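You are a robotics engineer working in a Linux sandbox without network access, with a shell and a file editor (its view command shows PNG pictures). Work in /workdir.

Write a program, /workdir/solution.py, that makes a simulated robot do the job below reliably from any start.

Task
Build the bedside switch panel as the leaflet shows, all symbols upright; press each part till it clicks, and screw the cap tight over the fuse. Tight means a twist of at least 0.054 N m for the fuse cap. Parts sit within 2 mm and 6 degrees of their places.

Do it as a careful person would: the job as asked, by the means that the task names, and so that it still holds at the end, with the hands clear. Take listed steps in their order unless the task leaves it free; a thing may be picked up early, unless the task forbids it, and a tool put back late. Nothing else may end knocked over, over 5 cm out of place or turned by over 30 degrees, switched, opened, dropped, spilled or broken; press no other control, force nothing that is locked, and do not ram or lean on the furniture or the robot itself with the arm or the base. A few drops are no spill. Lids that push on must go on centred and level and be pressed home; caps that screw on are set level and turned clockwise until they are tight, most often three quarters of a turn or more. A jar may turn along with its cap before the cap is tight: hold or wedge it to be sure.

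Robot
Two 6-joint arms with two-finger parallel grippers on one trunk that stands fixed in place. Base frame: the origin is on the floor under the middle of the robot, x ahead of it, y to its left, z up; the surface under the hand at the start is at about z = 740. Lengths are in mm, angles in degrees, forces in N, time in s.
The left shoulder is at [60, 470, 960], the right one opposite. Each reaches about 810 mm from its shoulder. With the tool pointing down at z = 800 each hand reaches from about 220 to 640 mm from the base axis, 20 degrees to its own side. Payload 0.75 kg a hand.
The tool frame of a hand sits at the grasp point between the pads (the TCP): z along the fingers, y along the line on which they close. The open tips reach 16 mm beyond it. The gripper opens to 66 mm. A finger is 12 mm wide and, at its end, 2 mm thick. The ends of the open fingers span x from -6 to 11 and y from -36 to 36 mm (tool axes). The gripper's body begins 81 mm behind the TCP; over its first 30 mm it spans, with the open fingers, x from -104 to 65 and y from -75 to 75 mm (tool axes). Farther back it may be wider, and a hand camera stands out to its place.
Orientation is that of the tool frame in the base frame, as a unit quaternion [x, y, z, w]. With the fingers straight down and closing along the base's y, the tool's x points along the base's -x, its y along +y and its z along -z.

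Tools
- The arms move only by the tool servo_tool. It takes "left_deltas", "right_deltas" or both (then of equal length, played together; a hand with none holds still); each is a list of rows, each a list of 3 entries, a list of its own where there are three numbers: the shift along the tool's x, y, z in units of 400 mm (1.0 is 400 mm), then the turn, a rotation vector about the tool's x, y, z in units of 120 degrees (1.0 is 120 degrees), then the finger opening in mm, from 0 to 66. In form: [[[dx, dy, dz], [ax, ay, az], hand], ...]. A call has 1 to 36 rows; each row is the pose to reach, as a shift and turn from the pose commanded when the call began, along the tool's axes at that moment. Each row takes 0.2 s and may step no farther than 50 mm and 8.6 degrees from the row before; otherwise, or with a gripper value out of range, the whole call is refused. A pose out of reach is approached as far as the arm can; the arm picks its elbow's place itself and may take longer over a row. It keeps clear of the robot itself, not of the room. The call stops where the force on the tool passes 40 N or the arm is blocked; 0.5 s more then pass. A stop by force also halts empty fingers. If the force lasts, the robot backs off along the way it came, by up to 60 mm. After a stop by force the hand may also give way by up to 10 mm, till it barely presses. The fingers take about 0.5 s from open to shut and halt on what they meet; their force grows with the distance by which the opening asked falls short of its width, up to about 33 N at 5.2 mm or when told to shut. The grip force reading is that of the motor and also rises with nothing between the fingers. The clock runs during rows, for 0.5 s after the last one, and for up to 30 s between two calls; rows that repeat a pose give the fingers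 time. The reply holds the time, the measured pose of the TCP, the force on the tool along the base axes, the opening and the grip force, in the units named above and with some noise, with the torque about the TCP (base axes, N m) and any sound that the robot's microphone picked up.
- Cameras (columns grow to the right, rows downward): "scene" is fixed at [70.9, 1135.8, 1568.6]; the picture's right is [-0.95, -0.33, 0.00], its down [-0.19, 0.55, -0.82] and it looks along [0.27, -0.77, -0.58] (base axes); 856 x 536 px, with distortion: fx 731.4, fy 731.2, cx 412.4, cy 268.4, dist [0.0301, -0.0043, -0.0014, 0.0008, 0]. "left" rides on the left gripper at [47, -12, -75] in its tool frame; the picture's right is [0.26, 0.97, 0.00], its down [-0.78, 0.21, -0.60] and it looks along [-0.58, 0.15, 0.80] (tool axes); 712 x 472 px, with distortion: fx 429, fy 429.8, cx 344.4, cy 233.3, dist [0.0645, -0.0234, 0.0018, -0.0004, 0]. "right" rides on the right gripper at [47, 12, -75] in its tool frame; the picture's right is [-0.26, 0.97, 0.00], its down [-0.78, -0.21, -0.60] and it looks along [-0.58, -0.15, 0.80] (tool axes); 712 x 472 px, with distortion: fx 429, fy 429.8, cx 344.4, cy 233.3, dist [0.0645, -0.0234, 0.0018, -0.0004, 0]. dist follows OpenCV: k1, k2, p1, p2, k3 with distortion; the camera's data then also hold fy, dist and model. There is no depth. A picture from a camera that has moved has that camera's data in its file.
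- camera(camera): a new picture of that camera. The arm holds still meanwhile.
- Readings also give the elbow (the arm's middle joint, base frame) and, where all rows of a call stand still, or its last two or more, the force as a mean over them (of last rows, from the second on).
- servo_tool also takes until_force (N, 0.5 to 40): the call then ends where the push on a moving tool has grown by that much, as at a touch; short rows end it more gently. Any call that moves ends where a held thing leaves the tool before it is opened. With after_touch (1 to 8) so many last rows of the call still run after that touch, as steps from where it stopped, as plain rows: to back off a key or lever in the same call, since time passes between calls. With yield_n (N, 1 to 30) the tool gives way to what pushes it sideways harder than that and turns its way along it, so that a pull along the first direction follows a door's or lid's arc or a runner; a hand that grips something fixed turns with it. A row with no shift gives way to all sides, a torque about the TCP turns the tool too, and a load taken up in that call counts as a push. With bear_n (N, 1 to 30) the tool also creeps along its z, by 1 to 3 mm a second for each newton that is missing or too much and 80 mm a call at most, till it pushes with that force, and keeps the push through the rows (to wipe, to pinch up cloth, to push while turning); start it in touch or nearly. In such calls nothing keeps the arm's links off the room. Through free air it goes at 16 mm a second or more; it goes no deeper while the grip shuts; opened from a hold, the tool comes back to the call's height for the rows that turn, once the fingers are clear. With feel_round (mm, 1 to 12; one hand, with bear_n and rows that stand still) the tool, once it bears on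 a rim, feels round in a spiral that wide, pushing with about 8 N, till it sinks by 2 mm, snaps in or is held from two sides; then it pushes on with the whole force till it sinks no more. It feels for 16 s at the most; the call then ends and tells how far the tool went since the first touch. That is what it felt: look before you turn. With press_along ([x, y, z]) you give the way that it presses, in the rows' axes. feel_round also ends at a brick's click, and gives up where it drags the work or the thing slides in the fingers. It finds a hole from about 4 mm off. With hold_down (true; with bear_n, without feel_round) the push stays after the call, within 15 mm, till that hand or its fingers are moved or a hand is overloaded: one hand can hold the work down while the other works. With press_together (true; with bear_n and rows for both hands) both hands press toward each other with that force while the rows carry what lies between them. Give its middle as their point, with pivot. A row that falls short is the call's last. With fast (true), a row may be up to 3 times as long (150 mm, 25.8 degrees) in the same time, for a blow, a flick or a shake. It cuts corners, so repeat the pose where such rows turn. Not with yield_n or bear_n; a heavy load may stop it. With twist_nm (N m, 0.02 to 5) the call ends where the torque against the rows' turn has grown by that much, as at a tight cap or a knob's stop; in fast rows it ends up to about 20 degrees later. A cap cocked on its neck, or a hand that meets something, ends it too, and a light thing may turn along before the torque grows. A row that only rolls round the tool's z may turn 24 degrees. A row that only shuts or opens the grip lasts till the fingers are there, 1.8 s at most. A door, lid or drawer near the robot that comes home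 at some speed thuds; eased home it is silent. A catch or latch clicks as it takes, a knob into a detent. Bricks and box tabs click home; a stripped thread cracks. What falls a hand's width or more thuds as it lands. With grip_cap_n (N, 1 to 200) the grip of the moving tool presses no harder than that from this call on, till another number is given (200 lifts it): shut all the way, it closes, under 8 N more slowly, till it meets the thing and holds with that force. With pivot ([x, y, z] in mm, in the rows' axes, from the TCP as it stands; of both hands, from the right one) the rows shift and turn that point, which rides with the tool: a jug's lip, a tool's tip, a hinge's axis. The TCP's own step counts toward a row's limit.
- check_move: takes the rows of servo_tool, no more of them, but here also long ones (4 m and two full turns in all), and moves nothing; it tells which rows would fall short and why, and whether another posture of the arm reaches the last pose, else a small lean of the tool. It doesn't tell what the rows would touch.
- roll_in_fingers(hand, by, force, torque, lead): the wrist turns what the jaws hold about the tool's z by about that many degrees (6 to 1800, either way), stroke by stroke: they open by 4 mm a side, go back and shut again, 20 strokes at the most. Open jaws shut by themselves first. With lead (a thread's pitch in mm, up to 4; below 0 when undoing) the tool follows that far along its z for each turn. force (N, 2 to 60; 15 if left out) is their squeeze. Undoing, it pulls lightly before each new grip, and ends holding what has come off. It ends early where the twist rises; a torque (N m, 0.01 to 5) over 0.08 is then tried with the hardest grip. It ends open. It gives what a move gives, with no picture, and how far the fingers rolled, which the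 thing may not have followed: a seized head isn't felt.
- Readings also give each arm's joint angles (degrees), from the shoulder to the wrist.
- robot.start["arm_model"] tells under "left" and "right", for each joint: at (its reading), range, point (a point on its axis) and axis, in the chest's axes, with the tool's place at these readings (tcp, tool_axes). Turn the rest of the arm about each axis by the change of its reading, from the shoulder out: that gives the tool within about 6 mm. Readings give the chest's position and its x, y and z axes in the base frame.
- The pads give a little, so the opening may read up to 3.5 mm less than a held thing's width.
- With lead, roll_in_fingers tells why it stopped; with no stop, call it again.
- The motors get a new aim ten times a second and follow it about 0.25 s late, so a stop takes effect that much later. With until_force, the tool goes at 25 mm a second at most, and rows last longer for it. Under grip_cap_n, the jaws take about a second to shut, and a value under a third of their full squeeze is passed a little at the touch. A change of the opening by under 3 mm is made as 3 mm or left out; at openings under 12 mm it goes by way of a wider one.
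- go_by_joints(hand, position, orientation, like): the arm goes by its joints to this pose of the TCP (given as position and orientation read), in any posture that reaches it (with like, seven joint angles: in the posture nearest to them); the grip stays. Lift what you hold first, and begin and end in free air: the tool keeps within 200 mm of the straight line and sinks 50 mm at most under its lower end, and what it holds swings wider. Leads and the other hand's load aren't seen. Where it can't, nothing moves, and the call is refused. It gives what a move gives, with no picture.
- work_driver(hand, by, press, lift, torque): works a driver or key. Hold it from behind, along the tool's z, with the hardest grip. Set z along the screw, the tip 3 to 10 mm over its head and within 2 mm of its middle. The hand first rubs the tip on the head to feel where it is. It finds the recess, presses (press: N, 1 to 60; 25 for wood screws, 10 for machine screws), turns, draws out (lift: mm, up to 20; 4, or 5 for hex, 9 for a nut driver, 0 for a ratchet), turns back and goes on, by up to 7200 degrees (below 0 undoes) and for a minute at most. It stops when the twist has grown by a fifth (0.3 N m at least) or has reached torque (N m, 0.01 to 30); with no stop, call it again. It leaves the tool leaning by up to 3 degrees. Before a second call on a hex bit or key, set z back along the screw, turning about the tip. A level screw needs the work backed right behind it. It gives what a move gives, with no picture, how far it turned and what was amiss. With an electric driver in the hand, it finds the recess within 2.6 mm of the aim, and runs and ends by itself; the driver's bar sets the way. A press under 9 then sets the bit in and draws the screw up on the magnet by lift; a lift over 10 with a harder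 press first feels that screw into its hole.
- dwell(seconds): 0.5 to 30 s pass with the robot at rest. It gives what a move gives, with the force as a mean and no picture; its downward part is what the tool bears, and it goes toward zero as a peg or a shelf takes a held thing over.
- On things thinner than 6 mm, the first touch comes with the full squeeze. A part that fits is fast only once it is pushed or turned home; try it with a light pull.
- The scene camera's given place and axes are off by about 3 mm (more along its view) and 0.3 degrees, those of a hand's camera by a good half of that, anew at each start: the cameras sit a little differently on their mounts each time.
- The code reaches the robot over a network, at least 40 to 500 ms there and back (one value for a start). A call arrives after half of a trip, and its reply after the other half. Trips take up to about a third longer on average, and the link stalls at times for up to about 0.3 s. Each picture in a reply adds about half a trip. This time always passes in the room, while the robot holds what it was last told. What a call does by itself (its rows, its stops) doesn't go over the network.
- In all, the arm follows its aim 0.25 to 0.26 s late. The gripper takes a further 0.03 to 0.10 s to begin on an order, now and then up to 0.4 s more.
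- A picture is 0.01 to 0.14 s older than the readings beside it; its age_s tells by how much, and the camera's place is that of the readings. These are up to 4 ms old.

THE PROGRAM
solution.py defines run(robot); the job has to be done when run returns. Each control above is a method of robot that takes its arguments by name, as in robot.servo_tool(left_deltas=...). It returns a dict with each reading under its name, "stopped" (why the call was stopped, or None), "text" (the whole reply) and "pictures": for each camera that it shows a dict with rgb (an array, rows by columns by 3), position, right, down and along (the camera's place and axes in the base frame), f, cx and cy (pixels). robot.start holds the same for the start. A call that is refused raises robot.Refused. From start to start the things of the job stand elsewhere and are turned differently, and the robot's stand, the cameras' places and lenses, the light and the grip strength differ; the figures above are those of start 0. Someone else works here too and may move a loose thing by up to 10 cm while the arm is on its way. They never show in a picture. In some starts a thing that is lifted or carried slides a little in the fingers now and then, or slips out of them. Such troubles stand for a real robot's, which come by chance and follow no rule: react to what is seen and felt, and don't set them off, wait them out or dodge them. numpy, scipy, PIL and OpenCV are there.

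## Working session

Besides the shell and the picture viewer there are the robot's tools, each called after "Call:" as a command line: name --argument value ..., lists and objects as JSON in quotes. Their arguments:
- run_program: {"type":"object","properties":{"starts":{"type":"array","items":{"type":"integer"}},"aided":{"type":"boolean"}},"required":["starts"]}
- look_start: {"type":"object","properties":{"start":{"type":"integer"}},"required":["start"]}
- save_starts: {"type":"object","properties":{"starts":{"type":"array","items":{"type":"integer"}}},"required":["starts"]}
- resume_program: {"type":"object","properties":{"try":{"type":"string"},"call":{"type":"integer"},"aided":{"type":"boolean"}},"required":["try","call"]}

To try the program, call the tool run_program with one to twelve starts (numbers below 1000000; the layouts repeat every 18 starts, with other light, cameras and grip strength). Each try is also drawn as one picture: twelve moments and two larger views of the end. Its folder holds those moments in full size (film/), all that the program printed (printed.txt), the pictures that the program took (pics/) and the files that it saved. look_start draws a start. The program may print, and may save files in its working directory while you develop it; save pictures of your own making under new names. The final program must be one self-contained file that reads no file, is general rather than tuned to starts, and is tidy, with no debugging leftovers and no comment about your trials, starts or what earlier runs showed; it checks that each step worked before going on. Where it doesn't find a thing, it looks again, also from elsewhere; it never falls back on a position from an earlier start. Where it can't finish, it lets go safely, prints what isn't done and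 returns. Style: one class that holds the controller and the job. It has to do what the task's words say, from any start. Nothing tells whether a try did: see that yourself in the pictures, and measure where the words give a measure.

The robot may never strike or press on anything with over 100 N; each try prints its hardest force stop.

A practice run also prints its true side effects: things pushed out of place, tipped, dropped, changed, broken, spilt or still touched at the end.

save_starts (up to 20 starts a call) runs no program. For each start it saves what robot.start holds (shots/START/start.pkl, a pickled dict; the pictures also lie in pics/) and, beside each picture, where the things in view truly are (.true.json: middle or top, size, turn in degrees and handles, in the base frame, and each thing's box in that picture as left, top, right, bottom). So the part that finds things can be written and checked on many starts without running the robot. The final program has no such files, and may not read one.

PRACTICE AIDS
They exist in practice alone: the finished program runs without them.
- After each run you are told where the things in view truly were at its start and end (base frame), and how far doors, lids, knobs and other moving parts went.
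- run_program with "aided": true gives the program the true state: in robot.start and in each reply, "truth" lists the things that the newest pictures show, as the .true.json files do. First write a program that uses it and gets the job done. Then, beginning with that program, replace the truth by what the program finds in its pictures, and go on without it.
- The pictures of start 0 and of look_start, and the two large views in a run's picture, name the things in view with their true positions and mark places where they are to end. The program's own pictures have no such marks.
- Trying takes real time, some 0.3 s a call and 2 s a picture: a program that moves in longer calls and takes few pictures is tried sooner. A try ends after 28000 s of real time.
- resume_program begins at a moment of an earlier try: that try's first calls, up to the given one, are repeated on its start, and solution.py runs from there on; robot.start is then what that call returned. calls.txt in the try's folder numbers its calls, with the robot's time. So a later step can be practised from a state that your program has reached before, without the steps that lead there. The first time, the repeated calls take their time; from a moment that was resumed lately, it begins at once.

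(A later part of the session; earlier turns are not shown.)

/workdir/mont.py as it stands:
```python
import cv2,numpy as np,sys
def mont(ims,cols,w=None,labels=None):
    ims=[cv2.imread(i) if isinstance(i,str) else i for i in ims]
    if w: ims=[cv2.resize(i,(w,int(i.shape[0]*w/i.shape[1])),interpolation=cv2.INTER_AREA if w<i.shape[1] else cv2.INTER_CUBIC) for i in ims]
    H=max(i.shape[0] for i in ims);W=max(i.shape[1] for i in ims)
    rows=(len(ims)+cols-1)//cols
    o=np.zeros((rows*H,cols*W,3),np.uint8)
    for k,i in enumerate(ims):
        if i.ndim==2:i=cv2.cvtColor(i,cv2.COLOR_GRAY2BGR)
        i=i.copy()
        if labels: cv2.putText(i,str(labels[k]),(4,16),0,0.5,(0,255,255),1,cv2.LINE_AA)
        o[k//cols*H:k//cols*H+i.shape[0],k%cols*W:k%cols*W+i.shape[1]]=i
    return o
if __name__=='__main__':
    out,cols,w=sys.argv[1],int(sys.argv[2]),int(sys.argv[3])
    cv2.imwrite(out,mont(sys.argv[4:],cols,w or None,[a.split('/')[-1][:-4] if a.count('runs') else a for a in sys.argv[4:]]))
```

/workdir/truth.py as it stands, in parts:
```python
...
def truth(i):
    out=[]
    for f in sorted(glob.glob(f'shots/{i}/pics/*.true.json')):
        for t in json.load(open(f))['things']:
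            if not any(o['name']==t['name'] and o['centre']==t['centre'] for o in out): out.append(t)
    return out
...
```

View /workdir/runs/003_start1/film.png

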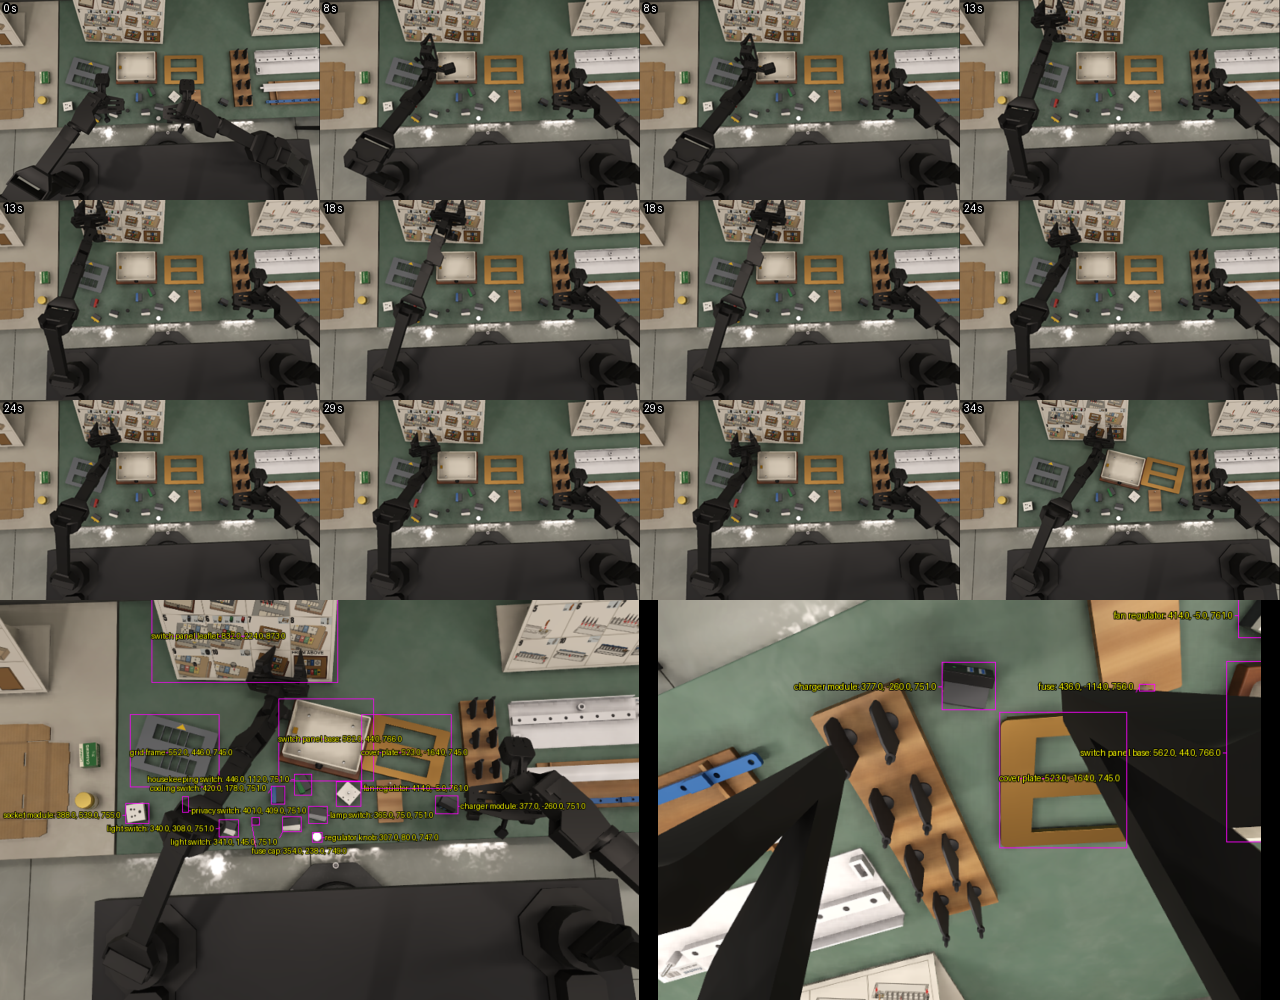

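View /workdir/v/a.png

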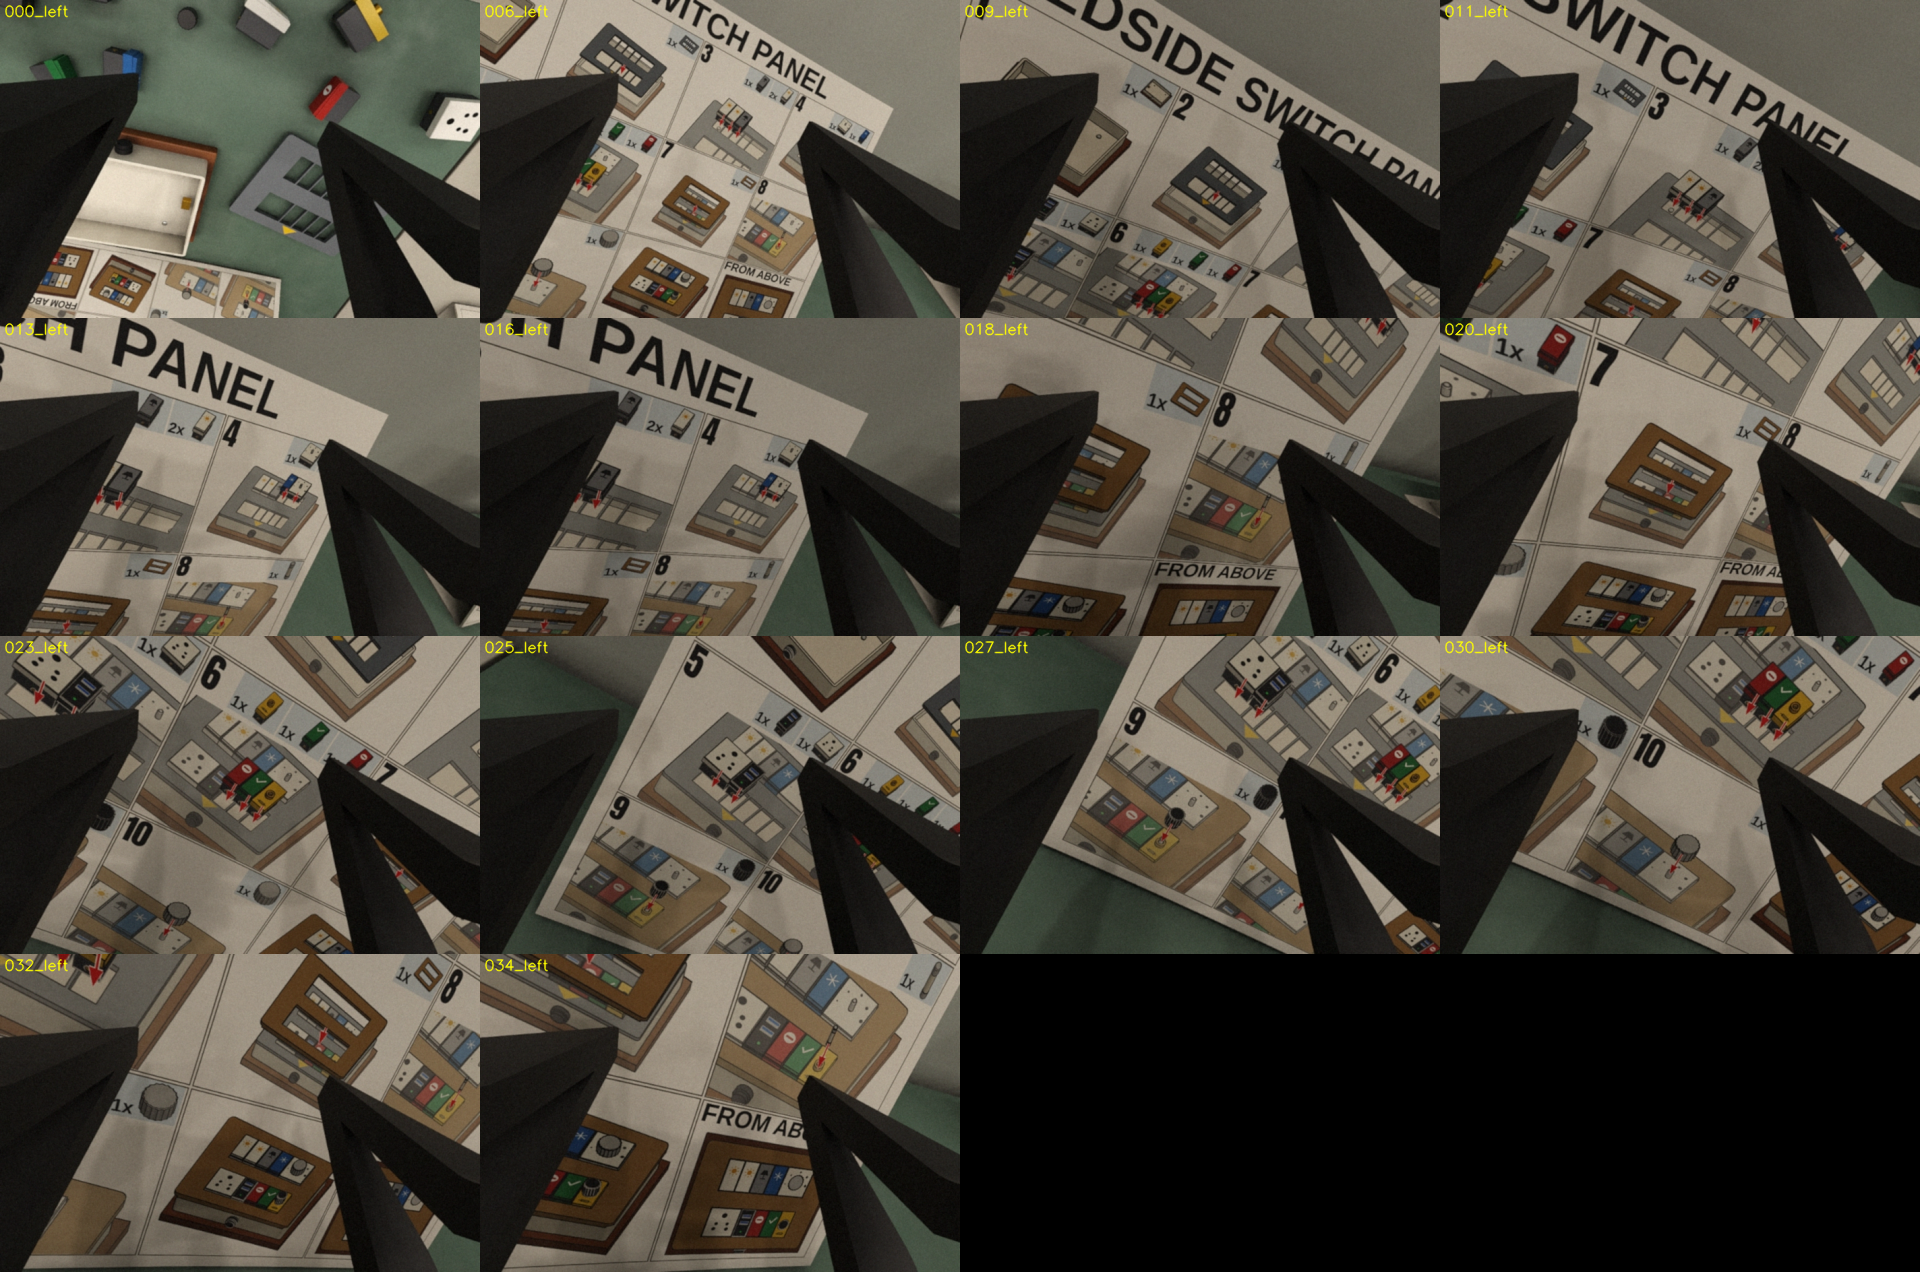

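```bash
cd /workdir; python3 - <<'E'
import cv2,numpy as np
from mont import mont
def crop(f,cx,cy,r,ang,s=3,g=1.5):
    im=cv2.imread(f'runs/003_start1/pics/{f}_left.png')
    M=cv2.getRotationMatrix2D((cx,cy),ang,s); M[:,2]+=np.array([r*s-cx,r*s-cy])
    o=cv2.warpAffine(im,M,(2*r*s,2*r*s),flags=cv2.INTER_CUBIC)
    return np.clip(o*g,0,255).astype(np.uint8)
ims=[crop('034',405,360,110,8),crop('032',380,345,110,15),crop('030',480,100,110,25),crop('027',455,70,110,30),crop('009',365,295,110,28),crop('011',370,300,110,25)]
cv2.imwrite('v/a.png',mont(ims,3))
ims=[crop('013',420,250,110,15),crop('034',520,120,110,20),crop('027',320,270,110,28),crop('030',350,340,110,28),crop('020',330,230,110,18),crop('009',170,180,110,28)]
cv2.imwrite('v/b.png',mont(ims,3))
E
```

```text
(no output)
```

View /workdir/v/a.png

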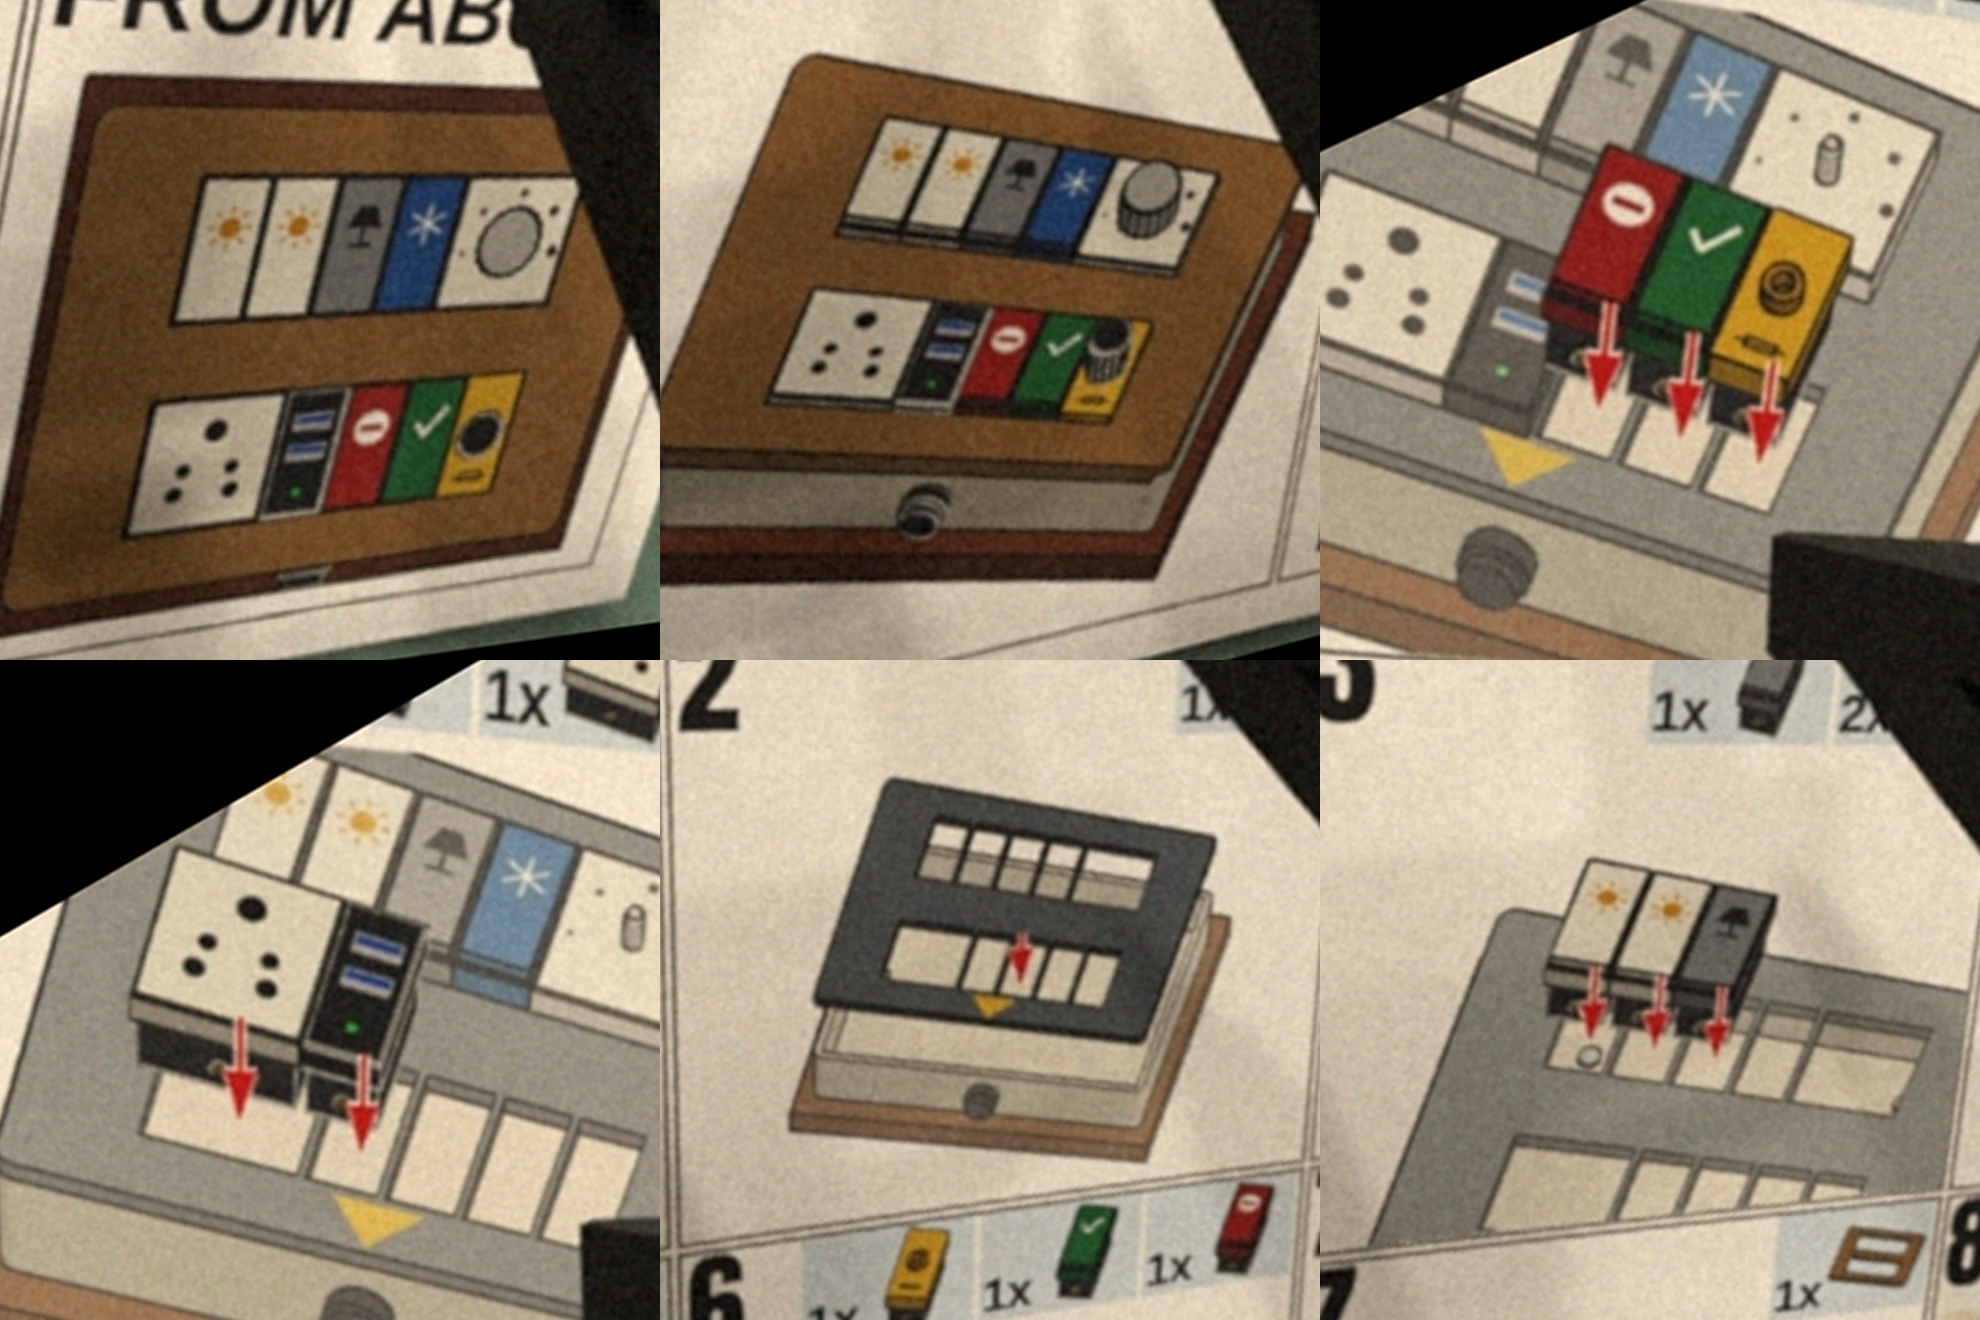

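View /workdir/v/b.png

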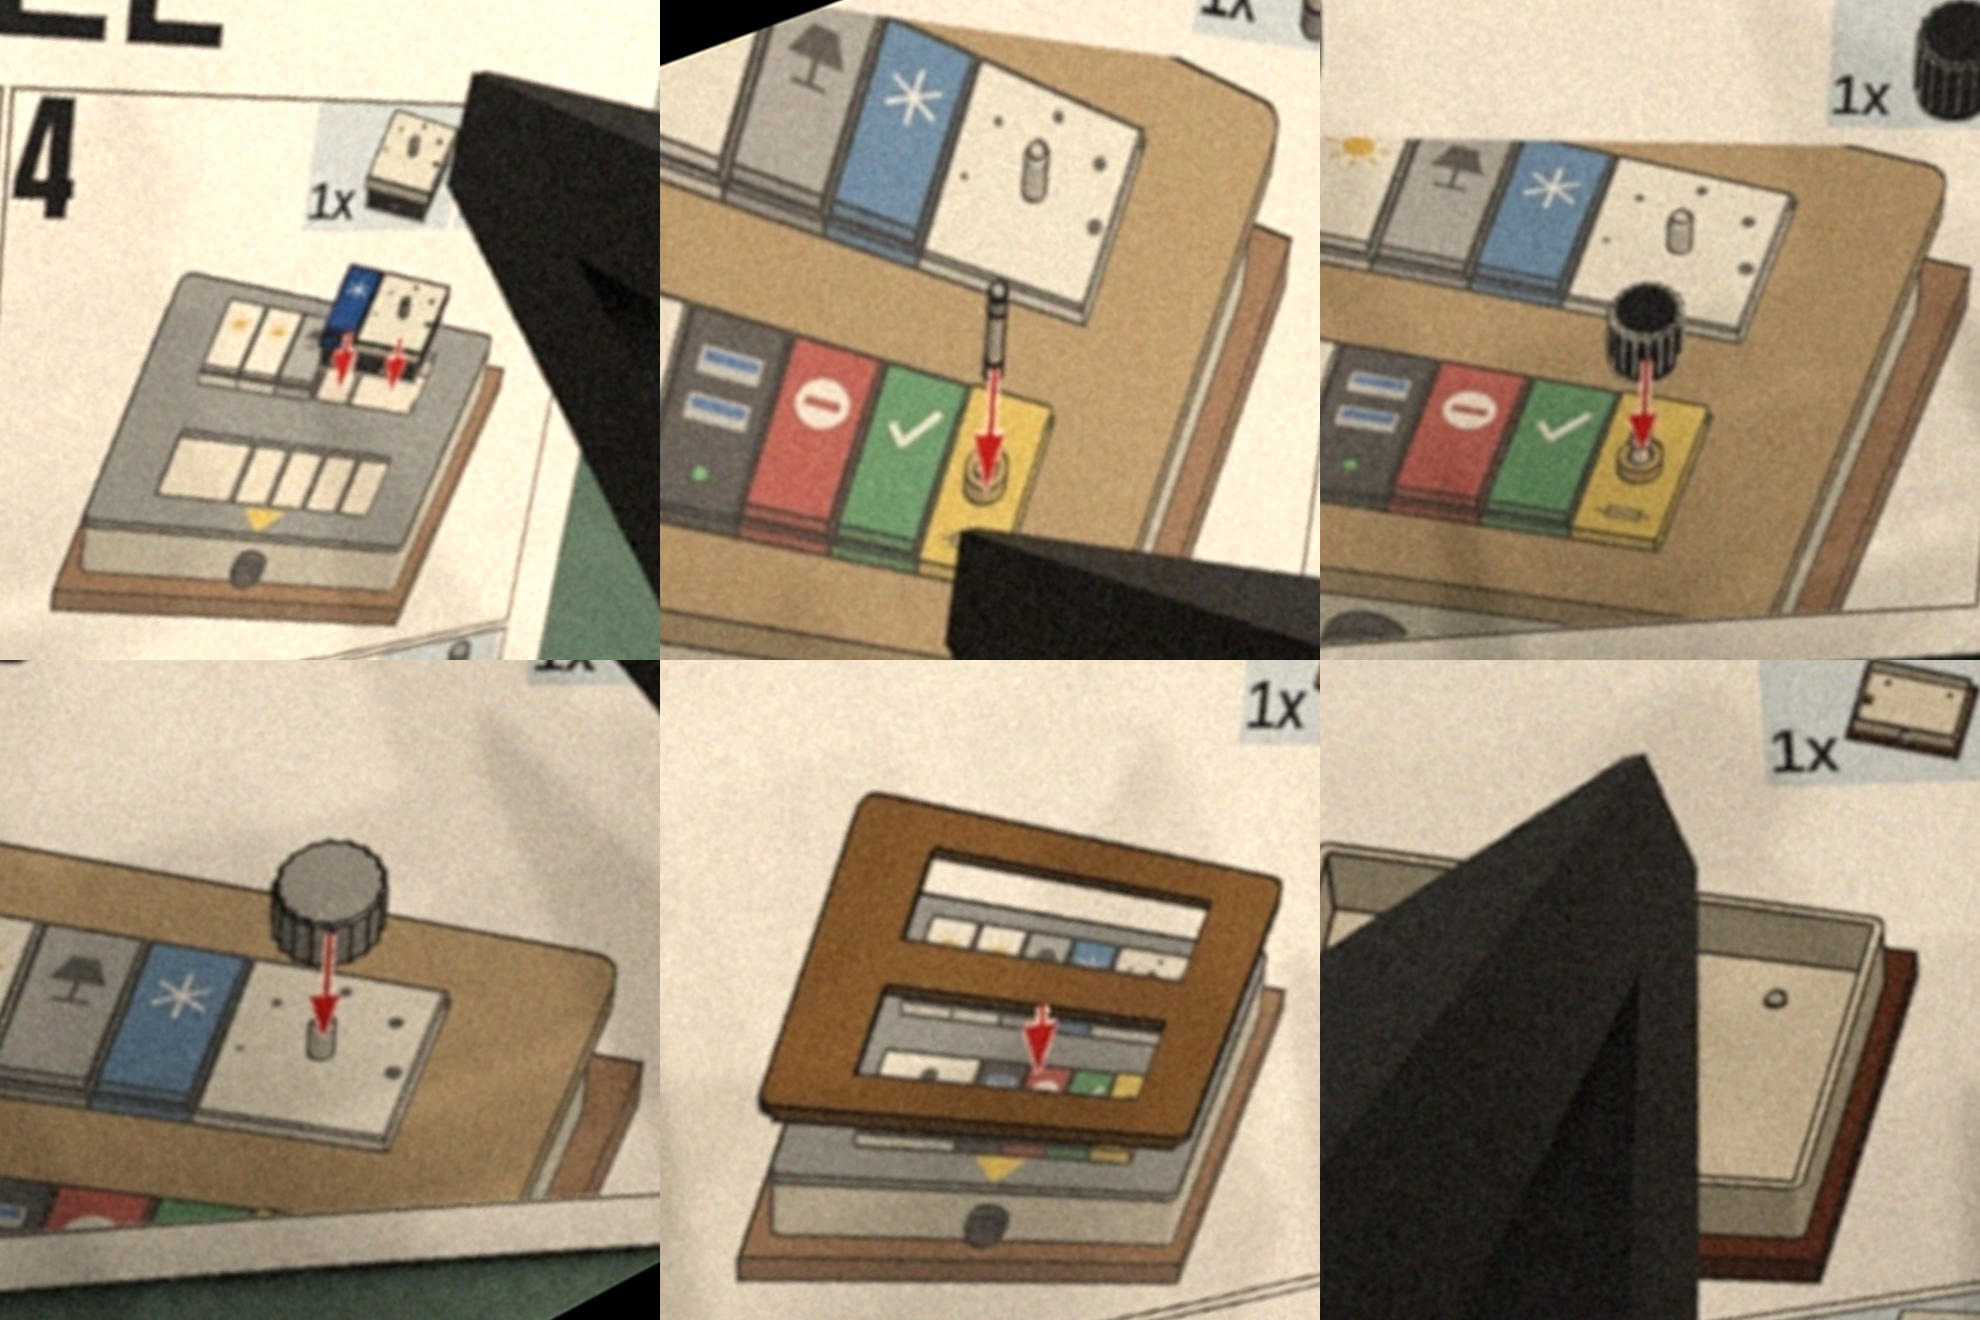

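```bash
cd /workdir
cat > kin.py <<'E'
import numpy as np
from scipy.spatial.transform import Rotation as Rot
SG={'left':-1,'right':1}
def rx(a): a=np.radians(a);c,s=np.cos(a),np.sin(a);return np.array([[1,0,0],[0,c,-s],[0,s,c]])
def ry(a): a=np.radians(a);c,s=np.cos(a),np.sin(a);return np.array([[c,0,s],[0,1,0],[-s,0,c]])
def rz(a): a=np.radians(a);c,s=np.cos(a),np.sin(a);return np.array([[c,-s,0],[s,c,0],[0,0,1]])
RT=np.array([[0,0,1],[0,1,0],[-1,0,0.]])
DOWN=np.diag([-1.,1,-1])
def T(R=np.eye(3),p=(0,0,0)):
    M=np.eye(4);M[:3,:3]=R;M[:3,3]=p;return M
def inv(M): return T(M[:3,:3].T,-M[:3,:3].T@M[:3,3])
def fk(h,q):
    s=SG[h]
    R=rz(s*q[0])@ry(q[1]); p=np.array([60,-s*470,960.])+R@[60,0,300]
    R=R@ry(q[2]-90); p=p+R@[300,0,0]
    R=R@rx(s*q[3])@ry(q[4])@rx(s*q[5])@RT
    return T(R,p+R[:,2]*199.8)
LO=np.array([-175,-104,2,-175,-105,-175]);HI=np.array([175,70,178,175,126,175])
def ik(h,M):
    s=SG[h]; w=M[:3,3]-199.8*M[:3,2]-[60,-s*470,960]
    az=np.degrees(np.arctan2(w[1],w[0])); r=np.hypot(w[0],w[1]); d=np.hypot(r,w[2]); a,b=np.hypot(60,300),300.
    if d>a+b-0.5: return None
    q2=90-np.degrees(np.arctan2(w[2],r)+np.arccos((a*a+d*d-b*b)/(2*a*d)))-11.31
    q3=180-np.degrees(np.arccos((a*a+b*b-d*d)/(2*a*b)))+11.31
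    W=(rz(az)@ry(q2+q3-90)).T@M[:3,:3]@RT.T
    q5=np.degrees(np.arccos(np.clip(W[0,0],-1,1)))
    q4=np.degrees(np.arctan2(W[1,0],-W[2,0])); q6=np.degrees(np.arctan2(W[0,1],W[0,2]))
    return np.array([s*az,q2,q3,s*q4,q5,s*q6])
def q6(r,h): 
    q=r[h+'_joint angles']; return np.array([q[0],q[1],*q[3:]])
def pose(r,h): return T(Rot.from_quat(r[h+'_orientation']).as_matrix(),r[h+'_position'])
def ori(az,pitch=0,roll=0): return rz(az)@ry(-pitch)@DOWN@rz(roll)
def rv(R): return Rot.from_matrix(R).as_rotvec(degrees=True)
def campose(p): 
    R=np.array([p['right'],p['down'],p['along']]).T; u,_,v=np.linalg.svd(R); return T(u@v,p['position'])
E
cat > dev.py <<'E'
import numpy as np,pickle,cv2,time
from kin import *
class Dev:
    def __init__(s,robot):
        s.robot=robot; s.r=robot.start; s.log=[]
        s.cmd={h:pose(s.r,h) for h in SG}; s.g={h:min(66,s.r[h+'_gripper_width']) for h in SG}
        s.truth=s.r.get('truth'); s.n=0
    def rows(s,h,Ms,g):
        I=inv(s.cmd[h]); out=[]
        for M in Ms:
            D=I@M; out.append([[float(x) for x in D[:3,3]/400],[float(x) for x in rv(D[:3,:3])/120],float(g)])
        return out
    def play(s,h,Ms,g=None,tag='',**k):
        g=s.g[h] if g is None else g
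        while Ms:
            part,Ms=Ms[:20],Ms[20:]
            r=s.robot.servo_tool(**{h+'_deltas':s.rows(h,part,g)},**k)
            s.cmd[h]=part[-1]; s.g[h]=g; s.r=r
            s.log.append(dict(kind='move',h=h,tag=tag,cmd=part[-1].copy(),r={a:b for a,b in r.items() if a!='pictures'}))
            if r['stopped']: print('STOP',tag,r['stopped']); break
        return r
    def line(s,A,B,step=45,ang=8):
        w=rv(A[:3,:3].T@B[:3,:3]); n=int(max(1,np.ceil(np.linalg.norm(B[:3,3]-A[:3,3])/step),np.ceil(np.linalg.norm(w)/ang)))
        return [T(A[:3,:3]@Rot.from_rotvec(w*t,degrees=True).as_matrix(),A[:3,3]*(1-t)+B[:3,3]*t) for t in np.arange(1,n+1)/n]
    def move(s,h,M,g=None,step=45,hold=0,**k): return s.play(h,s.line(s.cmd[h],M,step)+[M]*hold,g,**k)
    def jmove(s,h,M,g=None,**k):
        a,b=ik(h,s.cmd[h]),ik(h,M)
        n=1
        while True:
            Ms=[fk(h,a+(b-a)*t) for t in np.arange(n+1)/n]
            if all(np.linalg.norm(A[:3,3]-B[:3,3])<47 and np.linalg.norm(rv(A[:3,:3].T@B[:3,:3]))<8.3 for A,B in zip(Ms,Ms[1:])): break
            n+=1
        return s.play(h,Ms[1:],g,**k)
    def cam(s,c,tag=''):
        r=s.robot.camera(camera=c); p=r['pictures'][c]
        f='im%03d_%s_%s.png'%(s.n,c,tag); s.n+=1
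        cv2.imwrite(f,p['rgb'][...,::-1])
        s.log.append(dict(kind='cam',h=c,tag=tag,file=f,pic={a:b for a,b in p.items() if a!='rgb'},r=s.log[-1]['r'] if s.log else None,cr={a:b for a,b in r.items() if a!='pictures'},truth=r.get('truth')))
        return p
    def save(s): pickle.dump(s.log,open('log.pkl','wb'))
def ok(h,M,m=3):
    q=ik(h,M); return q is not None and (q>LO+m).all() and (q<HI-m).all() and q[2]>28
CAM={h:T(np.array([[-.26*SG[h],.97,0],[-.78,-.21*SG[h],-.6],[-.58,-.15*SG[h],.8]]).T,[47,12*SG[h],-75]) for h in SG}
def lookat(h,p,R,d):
    return T(R,np.array(p)-R@(CAM[h][:3,3]+d*CAM[h][:3,2]))
E
python3 - <<'E'
import pickle
from kin import *
for i in range(4):
    d=pickle.load(open(f'shots/{i}/start.pkl','rb'))
    for h in SG:
        q=np.array(d['arm_model'][h]['at'])[[0,1,3,4,5,6]]
        M=pose(d,h);F=fk(h,q)
        print(h,np.round((inv(M)@F)[:3,3],2),np.round(rv(M[:3,:3].T@F[:3,:3]),2),np.round(ik(h,M)-q,2))
        C=inv(M)@campose(d['pictures'][h]); print(np.round(C[:3].T.ravel(),3))
E
cat > solution.py <<'E'
import sys; sys.path.insert(0,'/workdir')
from dev import *
def run(robot):
    d=Dev(robot); tr=d.truth; print(type(tr),str(tr)[:300])
    import truth,os
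    cwd=os.getcwd(); os.chdir('/workdir'); tr=truth.truth(10); os.chdir(cwd)
    rng=np.random.default_rng(0)
    P={t['name']:np.array(t['centre']) for t in tr}
    d.jmove('right',T(ori(0),[330,-400,1000]))
    def views(h,name,n,dist,zmin=830,p=None):
        p=P[name] if p is None else p
        for k in range(n):
            for it in range(3000):
                R=ori(rng.uniform(-180,180),rng.uniform(0,30),rng.uniform(-180,180))
                M=lookat(h,p,R,rng.uniform(*dist))
                if ok(h,M,8) and M[2,3]>zmin and M[0,3]<650 and M[0,3]>230 and (M@[-104,0,-81,1])[2]>850 and np.abs(ik(h,M)-ik(h,d.cmd[h])).max()<130: break
            else: continue
            d.jmove(h,M,hold:=None); d.cam(h,name.replace(' ','_'))
    views('left','grid frame',14,(190,300),800)
    views('left','switch panel base',14,(200,320),840)
    d.jmove('left',T(ori(0),[330,400,1000]))
    views('right','cover plate',14,(190,300),800)
    d.cam('scene')
    d.save()
E
```

```text
left [-0.49 -0.12  0.35] [ 0.09 -0.02  0.05] [ 0.04 -0.07  0.03 -0.08  0.09  0.1 ]
[ 2.5500e-01  9.6700e-01  1.0000e-03 -7.7600e-01  2.0500e-01 -5.9700e-01
 -5.7700e-01  1.5200e-01  8.0200e-01  4.6807e+01 -1.2247e+01 -7.5136e+01]
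right [-0.13  0.35  0.13] [-0.02  0.05  0.05] [ 0.01 -0.09  0.11 -0.05 -0.04 -0.03]
[-2.5800e-01  9.6600e-01 -1.0000e-03 -7.7600e-01 -2.0800e-01 -5.9600e-01
 -5.7600e-01 -1.5300e-01  8.0300e-01  4.6573e+01  1.2924e+01 -7.5124e+01]
left [-0.16 -0.29  0.07] [0.08 0.09 0.04] [ 0.04 -0.08  0.08 -0.12 -0.03  0.11]
[ 2.5600e-01  9.6700e-01  2.0000e-03 -7.7600e-01  2.0700e-01 -5.9600e-01
 -5.7600e-01  1.5100e-01  8.0300e-01  4.7581e+01 -1.2490e+01 -7.5336e+01]
right [0.03 0.16 0.26] [-0.07  0.1   0.02] [ 0.03  0.01 -0.08 -0.13  0.08 -0.03]
[ -0.257   0.966  -0.     -0.776  -0.206  -0.596  -0.576  -0.153   0.803
  47.801  12.185 -75.317]
left [-0.12 -0.4   0.21] [ 0.01  0.03 -0.02] [-0.02 -0.08  0.07 -0.03 -0.   -0.04]
[ 2.5600e-01  9.6700e-01 -1.0000e-03 -7.7500e-01  2.0500e-01 -5.9800e-01
 -5.7800e-01  1.5400e-01  8.0100e-01  4.7455e+01 -1.2433e+01 -7.5263e+01]
right [-0.19  0.47  0.23] [0.02 0.14 0.02] [ 0.04 -0.18  0.22 -0.11 -0.13  0.01]
[-2.5800e-01  9.6600e-01 -1.0000e-03 -7.7500e-01 -2.0800e-01 -5.9600e-01
 -5.7600e-01 -1.5300e-01  8.0300e-01  4.7469e+01  1.3133e+01 -7.5006e+01]
left [-0.25 -0.44  0.12] [-0.    0.07  0.08] [ 0.01 -0.13  0.16 -0.05 -0.07  0.1 ]
[ 2.5500e-01  9.6700e-01  1.0000e-03 -7.7700e-01  2.0500e-01 -5.9600e-01
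 -5.7600e-01  1.5100e-01  8.0300e-01  4.6927e+01 -1.2889e+01 -7.5194e+01]
right [-0.05  0.43  0.16] [-0.02  0.06 -0.03] [ 0.01 -0.1   0.11 -0.06 -0.03  0.03]
[-2.5700e-01  9.6600e-01  1.0000e-03 -7.7600e-01 -2.0600e-01 -5.9600e-01
 -5.7600e-01 -1.5400e-01  8.0300e-01  4.6249e+01  1.2432e+01 -7.5012e+01]
```

Call:
run_program --starts '[10]' --aided true

```text
start 10: the program ran to its end; ended at 119 s after 87 calls; force stops 0; side effects: none; picture: runs/004_start10/film.png
truly, at the start (base frame, mm): switch panel base middle [526.0, 156.0, 766.0], turned -92.0 degrees; fuse middle [352.0, -134.0, 756.0], turned -86.0 degrees; grid frame middle [496.0, 383.0, 745.0], turned -88.0 degrees; light switch middle [380.0, 134.0, 751.0], turned 153.0 degrees; light switch middle [370.0, -22.0, 757.0], turned -76.0 degrees; lamp switch middle [332.0, 425.0, 751.0], turned 168.0 degrees; cooling switch middle [351.0, 211.0, 751.0], turned 138.0 degrees; fan regulator middle [359.0, 42.0, 761.0], turned 173.0 degrees; socket module middle [507.0, 531.0, 755.0], turned -2.0 degrees; charger module middle [339.0, -216.0, 751.0], turned -159.0 degrees; privacy switch middle [290.0, 509.0, 751.0], turned 48.0 degrees; housekeeping switch middle [286.0, 72.0, 751.0], turned 96.0 degrees; fuse holder middle [278.0, -53.0, 751.0], turned 166.0 degrees; fuse cap middle [369.0, -71.0, 749.0], turned 9.0 degrees; cover plate middle [515.0, -134.0, 745.0], turned -82.0 degrees; regulator knob middle [608.0, -135.0, 751.0], turned 82.0 degrees
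truly, at the end (base frame, mm): switch panel base middle [526.0, 156.0, 766.0], turned -92.0 degrees; fuse middle [352.0, -134.0, 756.0], turned -86.0 degrees; grid frame middle [496.0, 383.0, 745.0], turned -88.0 degrees; light switch middle [380.0, 134.0, 751.0], turned 153.0 degrees; light switch middle [370.0, -22.0, 757.0], turned -76.0 degrees; lamp switch middle [332.0, 425.0, 751.0], turned 168.0 degrees; cooling switch middle [351.0, 211.0, 751.0], turned 138.0 degrees; fan regulator middle [359.0, 42.0, 761.0], turned 173.0 degrees; socket module middle [507.0, 531.0, 755.0], turned -2.0 degrees; charger module middle [339.0, -216.0, 751.0], turned -159.0 degrees; privacy switch middle [290.0, 509.0, 751.0], turned 48.0 degrees; housekeeping switch middle [286.0, 72.0, 751.0], turned 96.0 degrees; fuse holder middle [278.0, -53.0, 751.0], turned 166.0 degrees; fuse cap middle [369.0, -71.0, 749.0], turned 9.0 degrees; cover plate middle [515.0, -134.0, 745.0], turned -82.0 degrees; regulator knob middle [608.0, -135.0, 751.0], turned 82.0 degrees
<class 'list'> [{'name': 'switch panel base', 'centre': [526.0, 156.0, 766.0], 'size': [216.0, 172.0, 52.0], 'yaw': -92.0, 'tilt': 0, 'foot_top_z': [740.0, 792.0]}, {'name': 'fuse', 'centre': [352.0, -134.0, 756.0], 'size': [5.0, 5.0, 25.0], 'yaw': -86.0, 'tilt': 0, 'foot_top_z': [744.0, 769.0]}, {'name': 'grid fr
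```

```bash
cd /workdir; ls runs/004_start10 | head -70 | tr '\n' ' '; python3 mont.py v/a.png 5 390 runs/004_start10/im0[0-2]*.png; python3 - <<'E'
import pickle
from kin import *
L=pickle.load(open('runs/004_start10/log.pkl','rb'))
for e in L[:50]:
    if e['kind']=='move':
        M=pose(e['r'],e['h']);C=e['cmd']
        print(e['h'],np.round(M[:3,3]-C[:3,3],1),np.round(q6(e['r'],e['h'])-ik(e['h'],C),2),np.round(ik(e['h'],C)),e['r'][e['h']+'_contact_force'])
print(L[2]['cr'].keys(),L[2]['pic'])
E
```

```text
calls.txt film film.png im000_left_grid_frame.png im001_left_grid_frame.png im002_left_grid_frame.png im003_left_grid_frame.png im004_left_grid_frame.png im005_left_grid_frame.png im006_left_grid_frame.png im007_left_grid_frame.png im008_left_grid_frame.png im009_left_grid_frame.png im010_left_grid_frame.png im011_left_grid_frame.png im012_left_grid_frame.png im013_left_grid_frame.png im014_left_switch_panel_base.png im015_left_switch_panel_base.png im016_left_switch_panel_base.png im017_left_switch_panel_base.png im018_left_switch_panel_base.png im019_left_switch_panel_base.png im020_left_switch_panel_base.png im021_left_switch_panel_base.png im022_left_switch_panel_base.png im023_left_switch_panel_base.png im024_left_switch_panel_base.png im025_left_switch_panel_base.png im026_left_switch_panel_base.png im027_left_switch_panel_base.png im028_right_cover_plate.png im029_right_cover_plate.png im030_right_cover_plate.png im031_right_cover_plate.png im032_right_cover_plate.png im033_right_cover_plate.png im034_right_cover_plate.png im035_right_cover_plate.png im036_right_cover_plate.png im037_right_cover_plate.png im038_right_cover_plate.png im039_right_cover_plate.png im040_right_cover_plate.png im041_right_cover_plate.png im042_scene_.png log.pkl pics printed.txt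 solution.py right [ 2.  -0.2 -2. ] [-0.43  0.79 -0.36  0.4   0.08 -0.73] [ 15. -14. 117.   0.  77.  15.] [6.0, 0.8, 1.6]
left [ 1.4 -3.7  3.3] [ 0.31 -0.44 -0.26  1.16 -0.05 -0.87] [ 11.  14. 130. -49.  16. -42.] [-0.1, -0.6, 2.4]
left [-2.6 -0.3  2.7] [ 0.02 -0.56  0.42  0.4   0.17 -0.61] [21. 25. 99. -1. 57. 68.] [-6.4, 2.6, 1.4]
left [-2.1 -3.4 -0.9] [ 0.31 -0.16  0.48  0.3  -0.29 -0.1 ] [ 15.  49.  48.   2.  86. 144.] [-12.1, 3.1, -1.1]
left [ 0.9 -1.  -4. ] [-0.33  1.13 -0.85  0.97  0.3  -0.52] [ 33.  18. 115. -24.  53.  48.] [5.7, -3.7, -2.6]
left [ 0.3 -1.4 -2.9] [ 0.17  0.87 -0.58  0.1   0.38  0.05] [ 21.  10. 124. -11.  39.  21.] [5.8, -2.2, -2.7]
left [-0.5 -3.  -3.6] [ 0.33  0.89 -0.48  0.4   0.47 -0.64] [ 18.   3. 128.  22.  26.  59.] [5.7, -2.8, -1.6]
left [-4.  -0.3  0.6] [-0.18 -0.42  0.61  2.32  0.07 -2.06] [ 20.  17. 120.  -3.  20. 101.] [-4.0, 1.9, 2.1]
left [-2.7 -1.1 -1.4] [ 0.16 -0.3   0.79  0.31 -0.6  -0.18] [ 18.  32.  77.   2.  65. 130.] [-7.8, 2.2, 0.8]
left [ 1.4 -2.8 -2.8] [ 0.17  1.15 -0.76  0.53  0.37 -0.16] [ 11.   1. 120.  23.  52.  34.] [6.3, -1.5, -0.9]
left [-3.7  0.2  0.8] [-0.08 -0.53  0.22  1.1   0.21 -0.07] [ 18.  11. 117. -39.  44. -74.] [-5.4, 1.9, 1.1]
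left [ 2.1 -4.9 -0.3] [ 0.49  0.34 -0.2   0.9   0.15 -0.56] [ -18.   10.  119.   27.   39. -144.] [1.8, -0.4, 2.3]
left [-0.3 -3.5 -3.3] [-0.13  0.36  0.22  1.56 -0.29 -0.78] [  -6.   18.   97.    2.   58. -123.] [-7.2, -0.1, -0.4]
left [ 1.5 -4.1 -5. ] [ 0.35  1.35 -0.65  0.8   0.37 -0.61] [-17.  12. 115.  19.  58. -91.] [6.0, 2.1, -2.0]
left [ 0.9  0.  -3.6] [-0.5   1.13 -0.68  1.1   0.41 -1.41] [ 15.   9. 117.  -1.  53.   2.] [5.7, -1.7, -2.2]
left [-3.3 -0.1  0.7] [ 0.23 -0.32  0.55  0.05  0.06 -0.49] [41. 50. 50.  1. 82. 73.] [-9.0, 7.9, -0.3]
left [ -1.   -2.  -16.1] [ 0.03  2.38 -1.03  0.53  0.27  0.1 ] [ 39.  47.  48.  -8. 102. -12.] [2.4, -1.9, -4.3]
left [ -2.1  -2.  -10.1] [ 0.23  1.66 -0.87  0.41  0.68  0.32] [ 35.  28.  89. -18.  54. -62.] [8.3, -5.5, -3.1]
left [-1.4 -0.1 -1.3] [ 0.13 -0.08  0.36 -0.19 -0.16 -0.27] [ 17.  38.  63.  14.  93. -54.] [-9.3, 3.1, -1.0]
left [-1.7  0.1  0.8] [-0.06 -0.    0.05  0.35  0.29 -0.35] [41. 51. 47.  1. 85. 69.] [-9.8, 8.3, -0.6]
left [ 3.1 -2.3 -3.9] [-0.12  1.48 -1.18  0.25  0.48 -0.53] [ 36.   4. 116.   2.  47.  -4.] [5.5, -3.5, -0.9]
left [ 0.2  0.2 -0.8] [-0.25  0.18 -0.33  0.58  0.13  0.16] [ 45.  30.  72. -28.  86. -44.] [-6.3, 6.8, -0.6]
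left [ 1.3  2.  -0.9] [-0.13 -0.09  0.39 -0.18 -0.63  0.19] [ 25.  40.  54.  -3.  92. -76.] [-9.8, 5.0, -1.6]
left [-0.7 -2.1  0.3] [ 0.09  0.33 -0.62  0.3   0.54  0.1 ] [  23.   41.   66.    4.   69. -105.] [4.1, -2.5, 2.0]
left [-2.  -2.8 -9.9] [ 0.03  1.54 -1.03  1.1   0.6  -0.59] [ 35.  38.  70. -18.  64. -97.] [8.9, -8.0, -2.0]
left [-0.9 -2.9  1.3] [ 0.27  0.46 -1.13  0.13  0.74  0.31] [30. 46. 49. 17. 99. 21.] [-11.4, 5.6, -0.8]
dict_keys(['stopped', 'text', 'taken', 'truth']) {'position': array([412.2, 473.8, 890.1]), 'right': array([0.879 , 0.0874, 0.4688]), 'down': array([-0.1679, -0.8634,  0.4758]), 'along': array([ 0.4463, -0.497 , -0.7443]), 'f': 429.0, 'cx': 344.4, 'cy': 233.3, 'fy': 429.8, 'dist': array([ 0.0645, -0.0234,  0.0018, -0.0004,  0.    ]), 'model': 'radial', 'age_s': 0.026}
```

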